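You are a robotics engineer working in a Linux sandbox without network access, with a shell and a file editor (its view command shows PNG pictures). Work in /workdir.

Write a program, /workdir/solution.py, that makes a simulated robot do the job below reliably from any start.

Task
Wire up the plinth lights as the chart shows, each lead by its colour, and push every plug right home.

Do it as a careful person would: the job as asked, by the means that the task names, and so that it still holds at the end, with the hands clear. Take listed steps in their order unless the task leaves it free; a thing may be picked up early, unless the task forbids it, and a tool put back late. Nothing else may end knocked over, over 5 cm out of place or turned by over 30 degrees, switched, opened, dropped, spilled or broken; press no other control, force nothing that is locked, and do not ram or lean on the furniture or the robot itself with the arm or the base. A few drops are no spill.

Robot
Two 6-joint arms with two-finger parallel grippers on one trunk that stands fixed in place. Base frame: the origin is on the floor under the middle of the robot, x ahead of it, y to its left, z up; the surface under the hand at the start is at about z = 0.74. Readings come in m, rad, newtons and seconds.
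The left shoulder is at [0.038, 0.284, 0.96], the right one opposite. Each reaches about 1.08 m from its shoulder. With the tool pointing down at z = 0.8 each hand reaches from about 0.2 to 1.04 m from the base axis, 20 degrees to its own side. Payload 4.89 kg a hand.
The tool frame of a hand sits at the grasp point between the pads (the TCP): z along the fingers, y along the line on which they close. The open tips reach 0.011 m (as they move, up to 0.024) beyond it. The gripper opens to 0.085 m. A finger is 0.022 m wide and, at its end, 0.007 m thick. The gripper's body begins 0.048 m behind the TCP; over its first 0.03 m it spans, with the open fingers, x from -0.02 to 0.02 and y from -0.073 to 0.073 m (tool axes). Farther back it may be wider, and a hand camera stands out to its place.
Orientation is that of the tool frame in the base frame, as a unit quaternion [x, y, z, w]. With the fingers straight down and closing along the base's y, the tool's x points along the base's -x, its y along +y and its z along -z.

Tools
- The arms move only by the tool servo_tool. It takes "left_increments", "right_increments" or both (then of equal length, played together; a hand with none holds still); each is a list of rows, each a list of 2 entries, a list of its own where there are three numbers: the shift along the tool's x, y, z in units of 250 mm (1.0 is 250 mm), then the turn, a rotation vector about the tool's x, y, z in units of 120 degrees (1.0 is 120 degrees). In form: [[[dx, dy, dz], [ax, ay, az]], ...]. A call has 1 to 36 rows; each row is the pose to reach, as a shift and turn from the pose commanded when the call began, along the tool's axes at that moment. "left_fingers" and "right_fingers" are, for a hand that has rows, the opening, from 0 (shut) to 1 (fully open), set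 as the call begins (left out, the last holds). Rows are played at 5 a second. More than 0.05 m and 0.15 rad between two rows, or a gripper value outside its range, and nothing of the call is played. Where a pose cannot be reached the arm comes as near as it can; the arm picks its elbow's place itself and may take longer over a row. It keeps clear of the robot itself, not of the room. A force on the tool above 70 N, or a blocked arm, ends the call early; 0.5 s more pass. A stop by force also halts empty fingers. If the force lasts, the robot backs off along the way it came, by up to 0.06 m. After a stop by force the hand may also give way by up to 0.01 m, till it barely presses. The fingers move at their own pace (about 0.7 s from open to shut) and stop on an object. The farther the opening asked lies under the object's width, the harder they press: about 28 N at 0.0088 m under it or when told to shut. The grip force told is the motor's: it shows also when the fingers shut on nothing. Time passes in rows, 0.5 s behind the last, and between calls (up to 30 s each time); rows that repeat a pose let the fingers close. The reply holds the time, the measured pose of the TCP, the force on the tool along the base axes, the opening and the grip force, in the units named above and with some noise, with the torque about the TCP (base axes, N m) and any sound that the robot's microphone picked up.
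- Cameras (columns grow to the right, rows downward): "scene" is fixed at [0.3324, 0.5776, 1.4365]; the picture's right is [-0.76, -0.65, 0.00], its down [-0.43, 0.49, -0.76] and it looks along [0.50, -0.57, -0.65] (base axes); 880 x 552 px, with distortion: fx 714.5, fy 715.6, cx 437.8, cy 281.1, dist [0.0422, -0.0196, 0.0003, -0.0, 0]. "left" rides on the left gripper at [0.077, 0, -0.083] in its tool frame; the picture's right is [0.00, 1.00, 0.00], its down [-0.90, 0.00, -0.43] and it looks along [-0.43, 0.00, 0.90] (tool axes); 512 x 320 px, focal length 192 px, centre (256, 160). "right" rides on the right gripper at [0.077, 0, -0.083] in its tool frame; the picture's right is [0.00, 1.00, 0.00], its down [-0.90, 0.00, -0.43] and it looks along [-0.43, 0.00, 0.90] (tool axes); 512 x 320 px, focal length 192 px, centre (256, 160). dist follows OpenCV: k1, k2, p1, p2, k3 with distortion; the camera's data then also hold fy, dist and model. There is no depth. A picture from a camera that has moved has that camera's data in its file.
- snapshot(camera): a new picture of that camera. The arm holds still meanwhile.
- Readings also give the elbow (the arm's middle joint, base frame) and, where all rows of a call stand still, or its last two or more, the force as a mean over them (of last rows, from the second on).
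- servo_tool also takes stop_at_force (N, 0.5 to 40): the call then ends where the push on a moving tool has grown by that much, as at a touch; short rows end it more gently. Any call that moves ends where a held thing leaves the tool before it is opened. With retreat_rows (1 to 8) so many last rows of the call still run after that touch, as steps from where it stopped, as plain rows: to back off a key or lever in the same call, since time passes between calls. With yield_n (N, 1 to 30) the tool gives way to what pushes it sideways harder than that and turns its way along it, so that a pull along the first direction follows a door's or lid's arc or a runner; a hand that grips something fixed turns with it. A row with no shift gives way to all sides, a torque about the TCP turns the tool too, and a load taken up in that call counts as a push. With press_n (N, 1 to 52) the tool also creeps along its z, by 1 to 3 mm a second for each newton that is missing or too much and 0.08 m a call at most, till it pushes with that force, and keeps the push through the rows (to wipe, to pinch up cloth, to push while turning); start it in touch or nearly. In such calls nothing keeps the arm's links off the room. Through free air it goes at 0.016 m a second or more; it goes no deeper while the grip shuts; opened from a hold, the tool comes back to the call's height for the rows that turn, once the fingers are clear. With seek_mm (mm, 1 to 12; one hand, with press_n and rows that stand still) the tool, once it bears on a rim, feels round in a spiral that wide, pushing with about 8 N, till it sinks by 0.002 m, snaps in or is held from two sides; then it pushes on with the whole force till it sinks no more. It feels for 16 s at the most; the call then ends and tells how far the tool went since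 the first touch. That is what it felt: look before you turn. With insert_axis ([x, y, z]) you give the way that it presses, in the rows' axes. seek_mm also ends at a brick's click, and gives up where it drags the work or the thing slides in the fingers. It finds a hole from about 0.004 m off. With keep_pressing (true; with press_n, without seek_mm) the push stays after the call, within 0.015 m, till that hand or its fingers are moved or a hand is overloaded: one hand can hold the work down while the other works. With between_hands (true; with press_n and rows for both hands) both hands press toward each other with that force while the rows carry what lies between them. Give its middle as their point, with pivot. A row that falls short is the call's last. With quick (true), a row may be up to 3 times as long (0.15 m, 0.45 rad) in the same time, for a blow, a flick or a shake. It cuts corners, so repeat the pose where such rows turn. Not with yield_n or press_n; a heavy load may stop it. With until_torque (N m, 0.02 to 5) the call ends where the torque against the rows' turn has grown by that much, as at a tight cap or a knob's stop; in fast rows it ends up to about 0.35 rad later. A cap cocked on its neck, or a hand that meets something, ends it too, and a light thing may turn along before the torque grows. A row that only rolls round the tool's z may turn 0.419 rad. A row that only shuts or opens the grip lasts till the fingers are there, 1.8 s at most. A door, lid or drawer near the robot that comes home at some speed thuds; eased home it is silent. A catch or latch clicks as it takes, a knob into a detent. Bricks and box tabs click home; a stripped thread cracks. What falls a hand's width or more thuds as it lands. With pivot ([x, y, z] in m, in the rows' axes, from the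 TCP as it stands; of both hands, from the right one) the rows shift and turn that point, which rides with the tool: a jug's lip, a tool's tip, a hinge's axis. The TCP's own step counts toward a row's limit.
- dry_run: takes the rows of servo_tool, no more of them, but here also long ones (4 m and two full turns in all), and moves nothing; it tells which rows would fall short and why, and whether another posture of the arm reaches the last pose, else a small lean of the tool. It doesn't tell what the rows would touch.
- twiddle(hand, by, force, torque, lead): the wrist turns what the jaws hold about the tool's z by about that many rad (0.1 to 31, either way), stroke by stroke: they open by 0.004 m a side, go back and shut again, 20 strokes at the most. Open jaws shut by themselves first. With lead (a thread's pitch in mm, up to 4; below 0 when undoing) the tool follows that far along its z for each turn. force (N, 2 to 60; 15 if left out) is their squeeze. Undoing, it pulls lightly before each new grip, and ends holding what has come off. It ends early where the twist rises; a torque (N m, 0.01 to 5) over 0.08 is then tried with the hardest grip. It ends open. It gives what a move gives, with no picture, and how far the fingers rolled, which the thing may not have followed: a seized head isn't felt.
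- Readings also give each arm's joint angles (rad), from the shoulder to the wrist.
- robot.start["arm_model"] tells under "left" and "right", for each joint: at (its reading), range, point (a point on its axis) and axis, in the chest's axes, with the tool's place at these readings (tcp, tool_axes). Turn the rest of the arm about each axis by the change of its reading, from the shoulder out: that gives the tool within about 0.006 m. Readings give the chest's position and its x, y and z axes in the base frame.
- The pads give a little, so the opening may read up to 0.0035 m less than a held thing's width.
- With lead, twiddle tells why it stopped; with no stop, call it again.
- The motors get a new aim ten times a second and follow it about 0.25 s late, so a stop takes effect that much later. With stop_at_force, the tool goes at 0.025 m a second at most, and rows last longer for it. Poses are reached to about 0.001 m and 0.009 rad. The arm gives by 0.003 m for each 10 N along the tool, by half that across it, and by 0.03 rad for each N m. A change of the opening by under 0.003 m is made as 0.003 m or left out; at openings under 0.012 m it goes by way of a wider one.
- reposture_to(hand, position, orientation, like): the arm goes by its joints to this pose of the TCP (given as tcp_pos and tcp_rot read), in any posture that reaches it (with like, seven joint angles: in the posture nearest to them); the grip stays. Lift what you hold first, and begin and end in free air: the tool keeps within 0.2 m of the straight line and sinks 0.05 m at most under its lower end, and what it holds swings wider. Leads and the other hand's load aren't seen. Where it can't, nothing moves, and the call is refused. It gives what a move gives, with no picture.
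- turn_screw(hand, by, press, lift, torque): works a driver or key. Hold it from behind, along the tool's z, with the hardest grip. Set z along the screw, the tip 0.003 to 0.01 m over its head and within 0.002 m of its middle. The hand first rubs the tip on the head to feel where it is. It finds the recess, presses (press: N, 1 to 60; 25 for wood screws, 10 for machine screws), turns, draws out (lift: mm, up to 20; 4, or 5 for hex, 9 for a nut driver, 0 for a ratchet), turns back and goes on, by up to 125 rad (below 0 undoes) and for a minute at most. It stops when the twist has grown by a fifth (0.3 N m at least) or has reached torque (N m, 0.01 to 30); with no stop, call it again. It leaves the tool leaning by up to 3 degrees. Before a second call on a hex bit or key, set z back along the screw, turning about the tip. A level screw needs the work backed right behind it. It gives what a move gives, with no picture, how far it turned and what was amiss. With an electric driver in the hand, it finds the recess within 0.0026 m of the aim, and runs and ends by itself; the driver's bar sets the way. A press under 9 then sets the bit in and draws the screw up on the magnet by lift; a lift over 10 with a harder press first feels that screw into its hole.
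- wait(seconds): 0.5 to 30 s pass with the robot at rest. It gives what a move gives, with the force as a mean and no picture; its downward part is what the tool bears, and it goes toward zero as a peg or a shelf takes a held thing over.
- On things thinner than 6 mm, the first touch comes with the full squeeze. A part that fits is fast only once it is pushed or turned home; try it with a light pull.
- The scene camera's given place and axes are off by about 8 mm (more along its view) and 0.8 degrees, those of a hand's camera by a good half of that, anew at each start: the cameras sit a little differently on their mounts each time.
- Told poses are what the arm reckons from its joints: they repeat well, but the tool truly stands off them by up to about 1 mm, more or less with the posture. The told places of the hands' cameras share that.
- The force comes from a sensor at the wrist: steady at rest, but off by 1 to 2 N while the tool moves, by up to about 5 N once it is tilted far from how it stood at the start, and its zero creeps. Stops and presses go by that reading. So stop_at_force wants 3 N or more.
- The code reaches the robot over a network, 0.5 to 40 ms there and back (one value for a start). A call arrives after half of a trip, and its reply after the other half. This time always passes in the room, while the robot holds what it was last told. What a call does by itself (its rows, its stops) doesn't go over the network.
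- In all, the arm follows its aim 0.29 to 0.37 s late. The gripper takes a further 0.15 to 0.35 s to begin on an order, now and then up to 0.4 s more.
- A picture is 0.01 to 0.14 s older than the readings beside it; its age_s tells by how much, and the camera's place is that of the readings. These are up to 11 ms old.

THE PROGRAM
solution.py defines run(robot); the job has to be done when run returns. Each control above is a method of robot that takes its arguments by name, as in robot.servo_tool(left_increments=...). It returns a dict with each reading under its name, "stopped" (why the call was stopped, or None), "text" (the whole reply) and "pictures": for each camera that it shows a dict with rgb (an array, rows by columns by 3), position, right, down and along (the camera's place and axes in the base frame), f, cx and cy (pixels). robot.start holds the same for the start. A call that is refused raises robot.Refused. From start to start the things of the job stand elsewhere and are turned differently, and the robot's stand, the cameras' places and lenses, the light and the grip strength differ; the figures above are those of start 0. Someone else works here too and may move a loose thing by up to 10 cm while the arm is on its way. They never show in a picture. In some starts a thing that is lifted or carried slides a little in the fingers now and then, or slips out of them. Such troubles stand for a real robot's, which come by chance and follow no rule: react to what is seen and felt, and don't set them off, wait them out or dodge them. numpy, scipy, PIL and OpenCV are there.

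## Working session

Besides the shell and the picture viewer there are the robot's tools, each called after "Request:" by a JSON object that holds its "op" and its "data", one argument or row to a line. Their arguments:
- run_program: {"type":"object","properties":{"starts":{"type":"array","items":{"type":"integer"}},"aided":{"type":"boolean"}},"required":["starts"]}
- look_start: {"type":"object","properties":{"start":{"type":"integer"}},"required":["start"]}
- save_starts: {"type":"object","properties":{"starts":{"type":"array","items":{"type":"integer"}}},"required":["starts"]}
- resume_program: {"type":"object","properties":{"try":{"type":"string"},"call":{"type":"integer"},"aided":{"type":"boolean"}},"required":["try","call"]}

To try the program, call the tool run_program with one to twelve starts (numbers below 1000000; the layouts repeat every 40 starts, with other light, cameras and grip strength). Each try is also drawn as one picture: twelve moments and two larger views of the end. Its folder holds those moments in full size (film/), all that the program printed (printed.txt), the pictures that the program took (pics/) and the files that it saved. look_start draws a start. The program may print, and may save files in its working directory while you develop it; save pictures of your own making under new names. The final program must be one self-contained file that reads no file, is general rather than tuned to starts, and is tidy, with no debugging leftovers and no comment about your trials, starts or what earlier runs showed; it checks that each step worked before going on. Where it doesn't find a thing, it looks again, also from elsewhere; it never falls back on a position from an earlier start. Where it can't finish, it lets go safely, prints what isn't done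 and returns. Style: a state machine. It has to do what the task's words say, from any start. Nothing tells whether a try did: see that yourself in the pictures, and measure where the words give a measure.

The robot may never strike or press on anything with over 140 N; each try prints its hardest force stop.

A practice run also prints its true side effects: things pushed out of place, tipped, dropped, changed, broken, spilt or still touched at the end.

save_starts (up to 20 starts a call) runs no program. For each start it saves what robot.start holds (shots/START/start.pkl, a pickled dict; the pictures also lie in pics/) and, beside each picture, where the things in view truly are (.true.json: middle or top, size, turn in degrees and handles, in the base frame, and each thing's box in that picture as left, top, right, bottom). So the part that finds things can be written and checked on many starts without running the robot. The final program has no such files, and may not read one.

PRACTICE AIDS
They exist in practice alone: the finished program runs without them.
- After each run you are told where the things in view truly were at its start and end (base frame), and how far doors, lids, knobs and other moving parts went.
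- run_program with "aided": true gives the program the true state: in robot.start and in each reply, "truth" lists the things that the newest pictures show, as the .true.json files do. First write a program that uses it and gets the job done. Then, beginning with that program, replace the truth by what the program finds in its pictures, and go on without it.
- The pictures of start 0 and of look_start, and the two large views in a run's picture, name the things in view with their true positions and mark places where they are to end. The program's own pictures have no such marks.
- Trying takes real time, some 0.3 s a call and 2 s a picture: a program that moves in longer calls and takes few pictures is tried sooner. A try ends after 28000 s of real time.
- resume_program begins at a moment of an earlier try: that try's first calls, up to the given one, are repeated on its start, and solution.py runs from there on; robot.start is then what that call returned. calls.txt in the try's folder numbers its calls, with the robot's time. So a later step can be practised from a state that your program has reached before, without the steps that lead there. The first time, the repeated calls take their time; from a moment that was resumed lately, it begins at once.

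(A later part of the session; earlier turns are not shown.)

Request:
{"op": "run_program", "data": {
  "starts": [0,1,3,13,27,28,29,56,58,42,50,55],
  "aided": true
}}

```text
start 0: the program ran to its end; ended at 846 s after 517 calls; force stops 0; side effects: none; picture: runs/018_start0/film.png
truly, at the start (base frame, m): black lead middle [0.629, 0.1, 0.744]; black plug middle [0.745, 0.123, 0.746], turned -98.0 degrees; black plug middle [0.72, 0.023, 0.747], turned -112.0 degrees; white lead middle [0.707, 0.292, 0.743]; white plug middle [0.783, 0.36, 0.746], turned -69.0 degrees; white plug middle [0.809, 0.293, 0.746], turned -69.0 degrees; yellow lead middle [0.711, -0.127, 0.743]; yellow plug middle [0.805, -0.104, 0.746], turned -91.0 degrees; yellow plug middle [0.804, -0.176, 0.746], turned -91.0 degrees; red lead middle [0.699, 0.027, 0.743]; red plug middle [0.801, 0.066, 0.746], turned -95.0 degrees; red plug middle [0.809, -0.009, 0.746], turned -89.0 degrees; blue lead middle [0.679, -0.354, 0.743]; blue plug middle [0.778, -0.344, 0.746], turned -106.0 degrees; blue plug middle [0.758, -0.414, 0.746], turned -106.0 degrees; green lead middle [0.618, -0.166, 0.743]
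truly, at the end (base frame, m): black lead middle [0.745, 0.22, 0.757]; black plug middle [0.842, 0.315, 0.774], turned -90.0 degrees; black plug middle [0.842, 0.124, 0.774], turned -90.0 degrees; white lead middle [0.752, 0.197, 0.758]; white plug middle [0.844, 0.233, 0.774], turned -90.0 degrees; white plug middle [0.844, 0.162, 0.774], turned -90.0 degrees; yellow lead middle [0.752, 0.025, 0.76]; yellow plug middle [0.844, 0.048, 0.774], turned -90.0 degrees; yellow plug middle [0.844, -0.021, 0.774], turned -90.0 degrees; red lead middle [0.744, -0.003, 0.756]; red plug middle [0.842, 0.086, 0.774], turned -90.0 degrees; red plug middle [0.842, -0.094, 0.774], turned -90.0 degrees; blue lead middle [0.757, -0.205, 0.762]; blue plug middle [0.842, -0.146, 0.774], turned -90.0 degrees; blue plug middle [0.842, -0.216, 0.774], turned -90.0 degrees; green lead middle [0.752, -0.294, 0.758]

start 1: the program ran to its end; ended at 991 s after 571 calls; force stops 0; side effects: none; picture: runs/018_start1/film.png
truly, at the start (base frame, m): black lead middle [0.696, 0.201, 0.743]; black plug middle [0.802, 0.24, 0.746], turned -89.0 degrees; black plug middle [0.804, 0.168, 0.746], turned -89.0 degrees; white lead middle [0.66, 0.343, 0.743]; white plug middle [0.761, 0.356, 0.746], turned -104.0 degrees; white plug middle [0.744, 0.286, 0.746], turned -104.0 degrees; yellow lead middle [0.676, -0.043, 0.743]; yellow plug middle [0.771, -0.008, 0.746], turned -91.0 degrees; yellow plug middle [0.77, -0.08, 0.746], turned -91.0 degrees; red lead middle [0.689, 0.075, 0.743]; red plug middle [0.798, 0.104, 0.746], turned -93.0 degrees; red plug middle [0.794, 0.033, 0.746], turned -93.0 degrees; blue lead middle [0.659, -0.248, 0.743]; blue plug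 middle [0.753, -0.251, 0.746], turned -114.0 degrees; blue plug middle [0.74, -0.308, 0.746], turned -113.0 degrees; green lead middle [0.722, -0.174, 0.743]
truly, at the end (base frame, m): black lead middle [0.796, 0.263, 0.758]; black plug middle [0.892, 0.365, 0.774], turned -89.0 degrees; black plug middle [0.892, 0.174, 0.774], turned -90.0 degrees; white lead middle [0.804, 0.263, 0.76]; white plug middle [0.894, 0.283, 0.774], turned -90.0 degrees; white plug middle [0.894, 0.212, 0.774], turned -90.0 degrees; yellow lead middle [0.801, 0.063, 0.76]; yellow plug middle [0.894, 0.098, 0.774], turned -90.0 degrees; yellow plug middle [0.894, 0.029, 0.774], turned -90.0 degrees; red lead middle [0.795, 0.039, 0.756]; red plug middle [0.892, 0.136, 0.774], turned -90.0 degrees; red plug middle [0.892, -0.044, 0.774], turned -90.0 degrees; blue lead middle [0.807, -0.155, 0.762]; blue plug middle [0.892, -0.096, 0.774], turned -90.0 degrees; blue plug middle [0.892, -0.166, 0.774], turned -90.0 degrees; green lead middle [0.802, -0.244, 0.758]

start 3: the program ran to its end; ended at 922 s after 542 calls; force stops 0; side effects: none; picture: runs/018_start3/film.png
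truly, at the start (base frame, m): black lead middle [0.696, 0.145, 0.743]; black plug middle [0.799, 0.191, 0.746], turned -84.0 degrees; black plug middle [0.806, 0.119, 0.746], turned -84.0 degrees; white lead middle [0.635, 0.243, 0.743]; white plug middle [0.711, 0.31, 0.746], turned -69.0 degrees; white plug middle [0.736, 0.243, 0.746], turned -69.0 degrees; yellow lead middle [0.698, -0.094, 0.743]; yellow plug middle [0.796, -0.052, 0.746], turned -102.0 degrees; yellow plug middle [0.78, -0.122, 0.746], turned -102.0 degrees; red lead middle [0.691, 0.049, 0.743]; red plug middle [0.802, 0.07, 0.746], turned -98.0 degrees; red plug middle [0.792, -0.001, 0.746], turned -98.0 degrees; blue lead middle [0.603, -0.267, 0.743]; blue plug middle [0.693, -0.226, 0.746], turned -87.0 degrees; blue plug middle [0.698, -0.298, 0.746], turned -87.0 degrees; green lead middle [0.609, -0.119, 0.743]
truly, at the end (base frame, m): black lead middle [0.745, 0.22, 0.757]; black plug middle [0.842, 0.315, 0.774], turned -89.0 degrees; black plug middle [0.842, 0.124, 0.774], turned -90.0 degrees; white lead middle [0.751, 0.195, 0.76]; white plug middle [0.844, 0.233, 0.774], turned -90.0 degrees; white plug middle [0.844, 0.162, 0.774], turned -90.0 degrees; yellow lead middle [0.756, -0.006, 0.759]; yellow plug middle [0.844, 0.048, 0.774], turned -90.0 degrees; yellow plug middle [0.844, -0.021, 0.774], turned -90.0 degrees; red lead middle [0.744, 0.0, 0.756]; red plug middle [0.842, 0.086, 0.774], turned -89.0 degrees; red plug middle [0.842, -0.094, 0.774], turned -91.0 degrees; blue lead middle [0.752, -0.172, 0.758]; blue plug middle [0.842, -0.146, 0.774], turned -90.0 degrees; blue plug middle [0.842, -0.216, 0.774], turned -90.0 degrees; green lead middle [0.752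, -0.305, 0.758]

start 13: the program ran to its end; ended at 879 s after 513 calls; force stops 0; side effects: none; picture: runs/018_start13/film.png
truly, at the start (base frame, m): black lead middle [0.726, 0.211, 0.743]; black plug middle [0.834, 0.243, 0.746], turned -92.0 degrees; black plug middle [0.832, 0.171, 0.746], turned -92.0 degrees; white lead middle [0.691, 0.367, 0.743]; white plug middle [0.79, 0.387, 0.746], turned -100.0 degrees; white plug middle [0.778, 0.316, 0.746], turned -100.0 degrees; yellow lead middle [0.72, -0.078, 0.743]; yellow plug middle [0.796, -0.011, 0.746], turned -70.0 degrees; yellow plug middle [0.821, -0.079, 0.746], turned -70.0 degrees; red lead middle [0.689, 0.103, 0.743]; red plug middle [0.797, 0.139, 0.746], turned -90.0 degrees; red plug middle [0.796, 0.067, 0.746], turned -90.0 degrees; blue lead middle [0.726, -0.272, 0.743]; blue plug middle [0.826, -0.268, 0.746], turned -109.0 degrees; blue plug middle [0.803, -0.336, 0.746], turned -109.0 degrees; green lead middle [0.748, -0.164, 0.743]
truly, at the end (base frame, m): black lead middle [0.795, 0.27, 0.757]; black plug middle [0.892, 0.365, 0.774], turned -89.0 degrees; black plug middle [0.892, 0.174, 0.774], turned -90.0 degrees; white lead middle [0.801, 0.245, 0.76]; white plug middle [0.894, 0.283, 0.774], turned -90.0 degrees; white plug middle [0.894, 0.212, 0.774], turned -90.0 degrees; yellow lead middle [0.801, 0.067, 0.76]; yellow plug middle [0.894, 0.098, 0.774], turned -90.0 degrees; yellow plug middle [0.894, 0.029, 0.774], turned -90.0 degrees; red lead middle [0.794, 0.044, 0.757]; red plug middle [0.892, 0.136, 0.774], turned -89.0 degrees; red plug middle [0.892, -0.044, 0.774], turned -90.0 degrees; blue lead middle [0.807, -0.149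, 0.76]; blue plug middle [0.892, -0.096, 0.774], turned -90.0 degrees; blue plug middle [0.892, -0.166, 0.774], turned -90.0 degrees; green lead middle [0.82, -0.217, 0.765]

start 27: the program ran to its end; ended at 847 s after 512 calls; force stops 0; side effects: none; picture: runs/018_start27/film.png
truly, at the start (base frame, m): black lead middle [0.694, 0.137, 0.743]; black plug middle [0.807, 0.138, 0.746], turned -108.0 degrees; black plug middle [0.784, 0.07, 0.746], turned -108.0 degrees; white lead middle [0.653, 0.293, 0.743]; white plug middle [0.752, 0.271, 0.746], turned -123.0 degrees; white plug middle [0.713, 0.211, 0.746], turned -123.0 degrees; yellow lead middle [0.709, -0.157, 0.743]; yellow plug middle [0.806, -0.124, 0.746], turned -92.0 degrees; yellow plug middle [0.802, -0.196, 0.746], turned -92.0 degrees; red lead middle [0.693, -0.073, 0.743]; red plug middle [0.78, -0.001, 0.746], turned -69.0 degrees; red plug middle [0.806, -0.069, 0.746], turned -69.0 degrees; blue lead middle [0.703, -0.503, 0.743]; blue plug middle [0.762, -0.424, 0.746], turned -58.0 degrees; blue plug middle [0.801, -0.485, 0.746], turned -58.0 degrees; green lead middle [0.617, -0.233, 0.743]
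truly, at the end (base frame, m): black lead middle [0.745, 0.17, 0.757]; black plug middle [0.842, 0.265, 0.774], turned -90.0 degrees; black plug middle [0.842, 0.074, 0.774], turned -90.0 degrees; white lead middle [0.751, 0.145, 0.76]; white plug middle [0.844, 0.183, 0.774], turned -90.0 degrees; white plug middle [0.844, 0.112, 0.774], turned -90.0 degrees; yellow lead middle [0.751, -0.037, 0.758]; yellow plug middle [0.844, -0.002, 0.774], turned -90.0 degrees; yellow plug middle [0.844, -0.071, 0.774], turned -90.0 degrees; red lead middle [0.744, -0.053, 0.756]; red plug middle [0.842, 0.036, 0.774], turned -90.0 degrees; red plug middle [0.842, -0.144, 0.774], turned -90.0 degrees; blue lead middle [0.751, -0.231, 0.758]; blue plug middle [0.842, -0.196, 0.774], turned -90.0 degrees; blue plug middle [0.842, -0.266, 0.774], turned -90.0 degrees; green lead middle [0.751, -0.347, 0.759]

start 28: the program ran to its end; ended at 1061 s after 641 calls; force stops 0; side effects: none; picture: runs/018_start28/film.png
truly, at the start (base frame, m): black lead middle [0.671, 0.103, 0.743]; black plug middle [0.777, 0.144, 0.746], turned -87.0 degrees; black plug middle [0.78, 0.072, 0.746], turned -87.0 degrees; white lead middle [0.681, 0.24, 0.743]; white plug middle [0.766, 0.295, 0.746], turned -78.0 degrees; white plug middle [0.781, 0.225, 0.746], turned -78.0 degrees; yellow lead middle [0.692, -0.119, 0.744]; yellow plug middle [0.793, -0.128, 0.746], turned -115.0 degrees; yellow plug middle [0.762, -0.193, 0.746], turned -115.0 degrees; red lead middle [0.689, -0.038, 0.744]; red plug middle [0.791, 0.015, 0.746], turned -80.0 degrees; red plug middle [0.798, -0.051, 0.746], turned -83.0 degrees; blue lead middle [0.67, -0.429, 0.743]; blue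 plug middle [0.747, -0.365, 0.746], turned -71.0 degrees; blue plug middle [0.77, -0.433, 0.746], turned -71.0 degrees; green lead middle [0.64, -0.257, 0.743]
truly, at the end (base frame, m): black lead middle [0.745, 0.17, 0.757]; black plug middle [0.842, 0.265, 0.774], turned -90.0 degrees; black plug middle [0.842, 0.074, 0.774], turned -90.0 degrees; white lead middle [0.751, 0.145, 0.76]; white plug middle [0.844, 0.183, 0.774], turned -90.0 degrees; white plug middle [0.844, 0.112, 0.774], turned -90.0 degrees; yellow lead middle [0.751, -0.033, 0.76]; yellow plug middle [0.844, -0.002, 0.774], turned -90.0 degrees; yellow plug middle [0.844, -0.071, 0.774], turned -90.0 degrees; red lead middle [0.744, -0.055, 0.757]; red plug middle [0.842, 0.036, 0.774], turned -90.0 degrees; red plug middle [0.842, -0.144, 0.774], turned -90.0 degrees; blue lead middle [0.755, -0.247, 0.762]; blue plug middle [0.842, -0.196, 0.774], turned -90.0 degrees; blue plug middle [0.842, -0.266, 0.774], turned -90.0 degrees; green lead middle [0.77, -0.318, 0.766]

start 29: the program ran to its end; ended at 974 s after 577 calls; force stops 0; side effects: none; picture: runs/018_start29/film.png
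truly, at the start (base frame, m): black lead middle [0.706, 0.24, 0.744]; black plug middle [0.812, 0.281, 0.746], turned -91.0 degrees; black plug middle [0.81, 0.209, 0.746], turned -91.0 degrees; white lead middle [0.647, 0.287, 0.743]; white plug middle [0.743, 0.322, 0.746], turned -91.0 degrees; white plug middle [0.742, 0.25, 0.746], turned -91.0 degrees; yellow lead middle [0.711, -0.039, 0.743]; yellow plug middle [0.796, 0.017, 0.746], turned -78.0 degrees; yellow plug middle [0.811, -0.054, 0.746], turned -77.0 degrees; red lead middle [0.62, 0.171, 0.743]; red plug middle [0.727, 0.207, 0.746], turned -90.0 degrees; red plug middle [0.727, 0.135, 0.746], turned -90.0 degrees; blue lead middle [0.721, -0.346, 0.743]; blue plug middle [0.788, -0.272, 0.746], turned -63.0 degrees; blue plug middle [0.821, -0.337, 0.746], turned -63.0 degrees; green lead middle [0.631, -0.087, 0.744]
truly, at the end (base frame, m): black lead middle [0.746, 0.315, 0.757]; black plug middle [0.842, 0.415, 0.774], turned -89.0 degrees; black plug middle [0.842, 0.224, 0.774], turned -90.0 degrees; white lead middle [0.752, 0.301, 0.757]; white plug middle [0.844, 0.333, 0.774], turned -90.0 degrees; white plug middle [0.844, 0.262, 0.774], turned -90.0 degrees; yellow lead middle [0.753, 0.098, 0.761]; yellow plug middle [0.844, 0.148, 0.774], turned -90.0 degrees; yellow plug middle [0.844, 0.079, 0.774], turned -90.0 degrees; red lead middle [0.744, 0.102, 0.757]; red plug middle [0.842, 0.186, 0.774], turned -90.0 degrees; red plug middle [0.842, 0.006, 0.774], turned -91.0 degrees; blue lead middle [0.752, -0.089, 0.759]; blue plug middle [0.842, -0.046, 0.774], turned -90.0 degrees; blue plug middle [0.842, -0.116, 0.774], turned -90.0 degrees; green lead middle [0.757,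 -0.178, 0.763]

start 56: the program ran to its end; ended at 898 s after 529 calls; force stops 0; side effects: none; picture: runs/018_start56/film.png
truly, at the start (base frame, m): black lead middle [0.693, 0.201, 0.743]; black plug middle [0.791, 0.256, 0.746], turned -79.0 degrees; black plug middle [0.805, 0.185, 0.746], turned -79.0 degrees; white lead middle [0.724, 0.309, 0.743]; white plug middle [0.787, 0.389, 0.746], turned -59.0 degrees; white plug middle [0.824, 0.327, 0.746], turned -59.0 degrees; yellow lead middle [0.726, 0.014, 0.745]; yellow plug middle [0.839, 0.009, 0.747], turned -112.0 degrees; yellow plug middle [0.782, -0.063, 0.746], turned -112.0 degrees; red lead middle [0.732, 0.037, 0.743]; red plug middle [0.795, 0.127, 0.746], turned -51.0 degrees; red plug middle [0.842, 0.072, 0.746], turned -58.0 degrees; blue lead middle [0.761, -0.356, 0.743]; blue plug middle [0.841, -0.296, 0.746], turned -74.0 degrees; blue plug middle [0.861, -0.366, 0.746], turned -74.0 degrees; green lead middle [0.669, -0.111, 0.743]
truly, at the end (base frame, m): black lead middle [0.795, 0.27, 0.757]; black plug middle [0.892, 0.365, 0.774], turned -90.0 degrees; black plug middle [0.892, 0.174, 0.774], turned -90.0 degrees; white lead middle [0.801, 0.245, 0.76]; white plug middle [0.894, 0.283, 0.774], turned -90.0 degrees; white plug middle [0.894, 0.212, 0.774], turned -90.0 degrees; yellow lead middle [0.802, 0.05, 0.76]; yellow plug middle [0.894, 0.098, 0.774], turned -90.0 degrees; yellow plug middle [0.894, 0.029, 0.774], turned -90.0 degrees; red lead middle [0.794, 0.053, 0.758]; red plug middle [0.892, 0.136, 0.774], turned -90.0 degrees; red plug middle [0.892, -0.044, 0.774], turned -90.0 degrees; blue lead middle [0.801, -0.131, 0.758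]; blue plug middle [0.892, -0.096, 0.774], turned -90.0 degrees; blue plug middle [0.892, -0.166, 0.774], turned -90.0 degrees; green lead middle [0.805, -0.27, 0.76]

start 58: the program ran to its end; ended at 961 s after 581 calls; force stops 0; side effects: none; picture: runs/018_start58/film.png
truly, at the start (base frame, m): black lead middle [0.684, 0.128, 0.743]; black plug middle [0.79, 0.167, 0.746], turned -88.0 degrees; black plug middle [0.792, 0.095, 0.746], turned -88.0 degrees; white lead middle [0.674, 0.224, 0.743]; white plug middle [0.743, 0.298, 0.746], turned -64.0 degrees; white plug middle [0.775, 0.234, 0.746], turned -64.0 degrees; yellow lead middle [0.689, -0.13, 0.743]; yellow plug middle [0.756, -0.052, 0.746], turned -59.0 degrees; yellow plug middle [0.785, -0.114, 0.746], turned -60.0 degrees; red lead middle [0.696, 0.108, 0.744]; red plug middle [0.807, 0.134, 0.746], turned -96.0 degrees; red plug middle [0.799, 0.063, 0.746], turned -96.0 degrees; blue lead middle [0.667, -0.34, 0.743]; blue plug middle [0.766, -0.351, 0.746], turned -117.0 degrees; blue plug middle [0.733, -0.415, 0.746], turned -117.0 degrees; green lead middle [0.709, -0.216, 0.743]
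truly, at the end (base frame, m): black lead middle [0.745, 0.219, 0.757]; black plug middle [0.842, 0.315, 0.774], turned -90.0 degrees; black plug middle [0.842, 0.124, 0.774], turned -90.0 degrees; white lead middle [0.751, 0.195, 0.76]; white plug middle [0.844, 0.233, 0.774], turned -90.0 degrees; white plug middle [0.844, 0.162, 0.774], turned -90.0 degrees; yellow lead middle [0.751, 0.019, 0.76]; yellow plug middle [0.844, 0.048, 0.774], turned -90.0 degrees; yellow plug middle [0.844, -0.021, 0.774], turned -90.0 degrees; red lead middle [0.744, -0.001, 0.756]; red plug middle [0.842, 0.086, 0.774], turned -89.0 degrees; red plug middle [0.842, -0.094, 0.774], turned -91.0 degrees; blue lead middle [0.756, -0.205, 0.762]; blue plug middle [0.842, -0.146, 0.774], turned -90.0 degrees; blue plug middle [0.842, -0.216, 0.773], turned -90.0 degrees; green lead middle [0.753, -0.293, 0.758]

start 42: the program ran to its end; ended at 942 s after 561 calls; force stops 0; side effects: none; picture: runs/018_start42/film.png
truly, at the start (base frame, m): black lead middle [0.672, 0.107, 0.744]; black plug middle [0.768, 0.181, 0.746], turned -64.0 degrees; black plug middle [0.778, 0.097, 0.746], turned -71.0 degrees; white lead middle [0.693, 0.35, 0.743]; white plug middle [0.793, 0.365, 0.746], turned -102.0 degrees; white plug middle [0.778, 0.294, 0.746], turned -102.0 degrees; yellow lead middle [0.647, -0.161, 0.743]; yellow plug middle [0.718, -0.086, 0.746], turned -64.0 degrees; yellow plug middle [0.747, -0.152, 0.747], turned -65.0 degrees; red lead middle [0.647, 0.019, 0.743]; red plug middle [0.732, 0.1, 0.746], turned -66.0 degrees; red plug middle [0.758, 0.022, 0.746], turned -67.0 degrees; blue lead middle [0.645, -0.321, 0.743]; blue plug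 middle [0.742, -0.345, 0.746], turned -125.0 degrees; blue plug middle [0.701, -0.404, 0.746], turned -125.0 degrees; green lead middle [0.665, -0.192, 0.744]
truly, at the end (base frame, m): black lead middle [0.747, 0.215, 0.756]; black plug middle [0.842, 0.315, 0.774], turned -90.0 degrees; black plug middle [0.842, 0.124, 0.774], turned -90.0 degrees; white lead middle [0.751, 0.198, 0.759]; white plug middle [0.844, 0.233, 0.774], turned -90.0 degrees; white plug middle [0.844, 0.162, 0.774], turned -90.0 degrees; yellow lead middle [0.751, 0.014, 0.759]; yellow plug middle [0.844, 0.048, 0.774], turned -90.0 degrees; yellow plug middle [0.844, -0.021, 0.774], turned -90.0 degrees; red lead middle [0.744, -0.004, 0.756]; red plug middle [0.842, 0.086, 0.774], turned -90.0 degrees; red plug middle [0.842, -0.094, 0.774], turned -90.0 degrees; blue lead middle [0.751, -0.181, 0.758]; blue plug middle [0.842, -0.146, 0.774], turned -90.0 degrees; blue plug middle [0.842, -0.216, 0.774], turned -90.0 degrees; green lead middle [0.751, -0.302, 0.758]

start 50: the program ran to its end; ended at 1138 s after 705 calls; force stops 0; side effects: none; picture: runs/018_start50/film.png
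truly, at the start (base frame, m): black lead middle [0.632, 0.145, 0.743]; black plug middle [0.74, 0.179, 0.747], turned -92.0 degrees; black plug middle [0.738, 0.107, 0.746], turned -91.0 degrees; white lead middle [0.708, 0.192, 0.743]; white plug middle [0.795, 0.245, 0.746], turned -79.0 degrees; white plug middle [0.808, 0.174, 0.746], turned -79.0 degrees; yellow lead middle [0.589, 0.015, 0.742]; yellow plug middle [0.688, 0.037, 0.747], turned -98.0 degrees; yellow plug middle [0.677, -0.034, 0.746], turned -98.0 degrees; red lead middle [0.681, 0.027, 0.743]; red plug middle [0.78, 0.058, 0.746], turned -84.0 degrees; red plug middle [0.787, -0.014, 0.746], turned -84.0 degrees; blue lead middle [0.68, -0.445, 0.743]; blue plug middle [0.741, -0.365, 0.746], turned -59.0 degrees; blue plug middle [0.779, -0.427, 0.746], turned -59.0 degrees; green lead middle [0.712, -0.183, 0.743]
truly, at the end (base frame, m): black lead middle [0.745, 0.219, 0.757]; black plug middle [0.842, 0.315, 0.774], turned -90.0 degrees; black plug middle [0.842, 0.124, 0.774], turned -90.0 degrees; white lead middle [0.786, 0.245, 0.743]; white plug middle [0.847, 0.355, 0.746], turned -47.0 degrees; white plug middle [0.891, 0.195, 0.746], turned -89.0 degrees; yellow lead middle [0.751, 0.017, 0.758]; yellow plug middle [0.844, 0.048, 0.774], turned -90.0 degrees; yellow plug middle [0.844, -0.021, 0.774], turned -90.0 degrees; red lead middle [0.746, -0.002, 0.756]; red plug middle [0.842, 0.086, 0.774], turned -90.0 degrees; red plug middle [0.842, -0.094, 0.774], turned -90.0 degrees; blue lead middle [0.751, -0.181, 0.758]; blue plug middle [0.842, -0.146, 0.774], turned -90.0 degrees; blue plug middle [0.842, -0.216, 0.774], turned -90.0 degrees; green lead middle [0.751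, -0.298, 0.759]
Not done: the white plug is not home in CONTROLLER DIM.
Not done: the white plug is not home in DIMMER OUT.

start 55: the program ran to its end; ended at 900 s after 558 calls; force stops 0; side effects: none; picture: runs/018_start55/film.png
truly, at the start (base frame, m): black lead middle [0.687, 0.232, 0.743]; black plug middle [0.8, 0.219, 0.746], turned -114.0 degrees; black plug middle [0.769, 0.155, 0.746], turned -115.0 degrees; white lead middle [0.663, 0.315, 0.744]; white plug middle [0.759, 0.351, 0.746], turned -88.0 degrees; white plug middle [0.758, 0.28, 0.746], turned -91.0 degrees; yellow lead middle [0.752, -0.087, 0.743]; yellow plug middle [0.815, -0.015, 0.746], turned -62.0 degrees; yellow plug middle [0.856, -0.073, 0.746], turned -67.0 degrees; red lead middle [0.737, 0.092, 0.743]; red plug middle [0.85, 0.102, 0.746], turned -104.0 degrees; red plug middle [0.833, 0.032, 0.746], turned -104.0 degrees; blue lead middle [0.76, -0.235, 0.744]; blue plug middle [0.845, -0.183, 0.746], turned -80.0 degrees; blue plug middle [0.858, -0.254, 0.746], turned -80.0 degrees; green lead middle [0.756, -0.18, 0.743]
truly, at the end (base frame, m): black lead middle [0.795, 0.268, 0.757]; black plug middle [0.892, 0.365, 0.774], turned -90.0 degrees; black plug middle [0.892, 0.174, 0.774], turned -90.0 degrees; white lead middle [0.809, 0.276, 0.763]; white plug middle [0.894, 0.283, 0.774], turned -90.0 degrees; white plug middle [0.894, 0.212, 0.774], turned -91.0 degrees; yellow lead middle [0.801, 0.067, 0.76]; yellow plug middle [0.894, 0.098, 0.774], turned -90.0 degrees; yellow plug middle [0.894, 0.029, 0.774], turned -90.0 degrees; red lead middle [0.794, 0.044, 0.757]; red plug middle [0.892, 0.136, 0.774], turned -89.0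 degrees; red plug middle [0.892, -0.044, 0.774], turned -90.0 degrees; blue lead middle [0.807, -0.155, 0.762]; blue plug middle [0.892, -0.096, 0.774], turned -90.0 degrees; blue plug middle [0.892, -0.166, 0.774], turned -90.0 degrees; green lead middle [0.802, -0.244, 0.759]
```

```bash
cd /workdir && ls && wc -l src/* && python3 odd.py '018*' | cut -c1-220 | head -80
```

```text
ba0.py
base.py
clean.py
coarse.py
crop.py
dev.py
entry.py
ep.py
mk.sh
mkres.sh
mont.py
odd.py
pics
plan_img.py
rec.py
resume_table.py
runs
seeks.py
shots
show.sh
snaps.py
solution.py
src
src_v1
src_v2
start0
surv.pkl
surv.py
t1.py
t2.py
t3.py
t4.py
t5.py
t6.py
t7.py
t8.py
t9.py
t_cal.py
t_plug.py
trc.py
v
  320 src/a_head.py
  277 src/b_plugs.py
  156 src/c_arms.py
  129 src/d_grasp.py
  260 src/e_order.py
  476 src/f_job.py
   38 src/x_collect.py
   63 src/x_debug.py
   17 src/x_resume.py
   29 src/x_seek.py
 1765 total
== 018_start0 13 episodes 
  488 black -> POWER left plug [-14, 124] 0deg | veri regr pres |  |  bla:3.8/0.25
== 018_start1 18 episodes 
  247 yellow -> SENSE left plug [-139, -57] 0deg | surv insp gras carr |  |  [[44,15,2],[44,0,2],[0,0,2]] back 0.035 cost 4.2 
  428 yellow -> SENSE right plug [-150, -57] 0deg tug [-198, -58] -> [-238, -62] | surv tug |  |  
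  521 white -> DIM left plug [-14, 162] 0deg | veri regr pres |  |  
  531 red -> LIGHT left plug [-14, 86] 0deg | veri regr pres |  |  
  541 black -> POWER left plug [-14, 124] 0deg | veri regr pres |  |  
  551 red -> PLINTH 1 IN right plug [-14, -94] 0deg | veri regr pres |  |  
== 018_start3 15 episodes 
  443 blue -> PLINTH 2 IN right plug [-159, -299] 0deg | surv insp |  |  [[44,0,2],[44,0,2],[0,0,2]] cost 8.5 
  459 blue -> PLINTH 2 IN right plug [-160, -299] 0deg tug [-207, -271] -> [-235, -243] | surv tug |  |  
  513 black -> POWER left plug [-14, 124] 0deg | veri regr pres |  |  bla:4.6/0.23
== 018_start13 13 episodes 
  484 black -> POWER left plug [-14, 124] 0deg | veri regr pres |  |  bla:7.8/0.22
== 018_start27 13 episodes 
  483 black -> POWER left plug [-14, 124] 0deg | veri regr pres |  |  bla:3.8/0.26
== 018_start28 19 episodes 
  16 yellow -> [-86.6, -127.9] -40deg right plug [-63, -77] -20deg | surv insp gras carr put_ |  |  [[0,0,2]] cost 0.0 
  40 yellow -> [-93.2, -147.2] -45deg right plug [-82, -119] -50deg | surv insp gras carr put_ |  |  [[0,8,16],[0,0,16],[0,0,2]] cost 1.8 
  64 yellow -> SENSE right plug [-208, -50.8] 50deg tug [-193, -100] -> [-143, -169] | surv surv surv tug | MISSING |  
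  91 yellow -> [-89.1, -254.1] -65deg right plug [-33, -191] -50deg | surv insp |  |  [[-60,0,2],[0,0,2]] back 0.095 cost 9.7 
  340 yellow -> SENSE right plug [-46, -165] -50deg | surv insp |  | misfit 0.15 
  432 yellow -> SENSE right plug [-46, -165] -50deg tug [-78, -127] -> [-129, -95] | surv tug |  |  
  612 black -> POWER left plug [-14, 124] 0deg | veri regr pres |  |  bla:0.7/0.25
== 018_start29 16 episodes 
  368 white -> DIM left plug [-111, 149] -30deg | surv insp gras carr ente put_ |  |  [[44,23,2],[44,0,2],[0,0,2]] cost 3.4 
  476 blue -> PLINTH 2 IN right plug [-69, -339] -50deg | surv insp |  |  [[-30,0,2],[0,0,2]] back 0.065 cost 7.4 
  492 blue -> PLINTH 2 IN right plug [-70, -338] -50deg tug [-102, -301] -> [-141, -294] | surv tug |  |  
  548 black -> POWER left plug [-14, 124] 0deg | veri regr pres |  |  bla:9.5/0.19
== 018_start42 15 episodes 
  16 yellow -> [-123, -225.7] -10deg right plug [-111, -155] 20deg | surv insp gras carr put_ |  |  [[0,0,2]] cost 0.2 
  513 black -> POWER left plug [-14, 124] 0deg | veri regr pres |  |  bla:2.9/0.26
  532 white -> DIMMER OUT left plug [-14, 233] 0deg | veri regr pres |  |  bla:3.3/0.25
== 018_start50 17 episodes Not done: the white plug is not home in CONTROLLER DIM.
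Not done: the white plug is not home in DIMMER OUT.
  93 white -> DIMMER OUT left plug [-108, 142.6] -11deg tug [-131, 208] -> [-90, 282] | surv surv surv tug | MISSING |  
  120 yellow -> SENSE left plug [-171, 37] -10deg | surv surv surv insp gras carr ente push pres | MISSING snap |  [[0,0,2]] cost 0.0 
  171 red -> LIGHT right plug [-219.7, 52] 75deg tug [-163, -20] -> [-74, 44] | surv surv surv tug | MISSING |  
  195 red -> LIGHT right plug [-218.2, 53] 76deg tug [-186, -14] -> [-82, -50] | surv surv surv tug | MISSING |  
  222 yellow -> SENSOR OUT right plug [-202, -71] -90deg | surv surv surv insp gras carr ente push pres | MISSING snap |  [[0,0,2]] cost 0.0 
  273 red -> LIGHT left plug [-46, 73] 30deg | surv surv surv insp | MISSING | misfit 0.11 
  301 red -> PLINTH 1 IN right plug [-15, 11] 60deg tug [-82, -53] -> [-180, -102] | surv surv surv tug | MISSING |  
  328 red -> PLINTH 1 IN right plug [-94, -48] 40deg | surv surv surv insp gras carr ente push pres | MISSING snap |  [[0,0,2]] cost 0.0 
  378 red -> LIGHT left plug [-60, 64] 50deg tug [-96, 31] -> [-125, 3] | surv surv surv tug | MISSING |  
  405 red -> LIGHT left plug [-88, 31] 40deg | surv surv surv insp gras carr ente push pres | MISSING snap |  [[0,-15,15],[0,0,15],[0,0,2]] back 0.035 cost 1.8 
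  456 green -> PLINTH 3 IN right plug [-63, -242] -20deg | surv surv surv insp gras carr ente push pres | MISSING snap |  [[0,0,2]] cost 0.0 
  506 green -> PLINTH 2 OUT right plug [-42, -177] 30deg | surv surv surv insp gras carr ente push pres | MISSING snap |  [[0,0,2]] cost 0.0 
  556 blue -> PLINTH 1 OUT right plug [-114, -365] 30deg | surv surv surv insp gras carr ente push pres | MISSING snap |  [[0,0,2]] cost 0.0 
  607 blue -> PLINTH 2 IN right plug [-87, -357] -60deg | surv surv surv insp gras carr ente push pres | MISSING snap |  [[10,0,2],[0,0,2]] cost 1.4 
  658 choose[676-675] -> VERIFY (0.0s) | surv surv surv veri regr pres | MISSING |  bla:2.6/0.25
== 018_start55 15 episodes 
  174 yellow -> [-85, -128] 0deg right plug [-49, -123] 20deg | surv insp gras carr put_ |  |  [[0,0,2]] cost 0.0 
  389 green -> [-85, -184] 0deg right plug [-55, -194] 0deg | surv insp gras carr put_ |  |  [[0,0,2]] cost 0.0 
  529 black -> POWER left plug [-14, 124] 0deg | veri regr pres |  |  bla:2.6/0.26
== 018_start56 14 episodes 
  445 green -> PLINTH 2 OUT right plug [-138, -173] -30deg tug [-184, -229] -> [-168, -369] | surv tug |  |  
  500 black -> POWER left plug [-14, 124] 0deg | veri regr pres |  |  bla:5.7/0.24
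== 018_start58 16 episodes 
  55 black -> [-85, 40] 0deg left plug [-61, 95] 0deg | surv insp gras |  |  [[10,0,2],[0,0,2]] cost 0.8 
  152 white -> DIMMER OUT left plug [-154, 276.4] 25deg tug [-218, 186] -> [-179, 179] | surv surv surv tug | MISSING |  
  371 green -> [-85, -182] 0deg right plug [-52, -182] 0deg | surv insp gras carr put_ |  |  [[0,0,2]] cost 0.0 
  552 black -> POWER left plug [-14, 124] 0deg | veri regr pres |  |  bla:1.9/0.26
```

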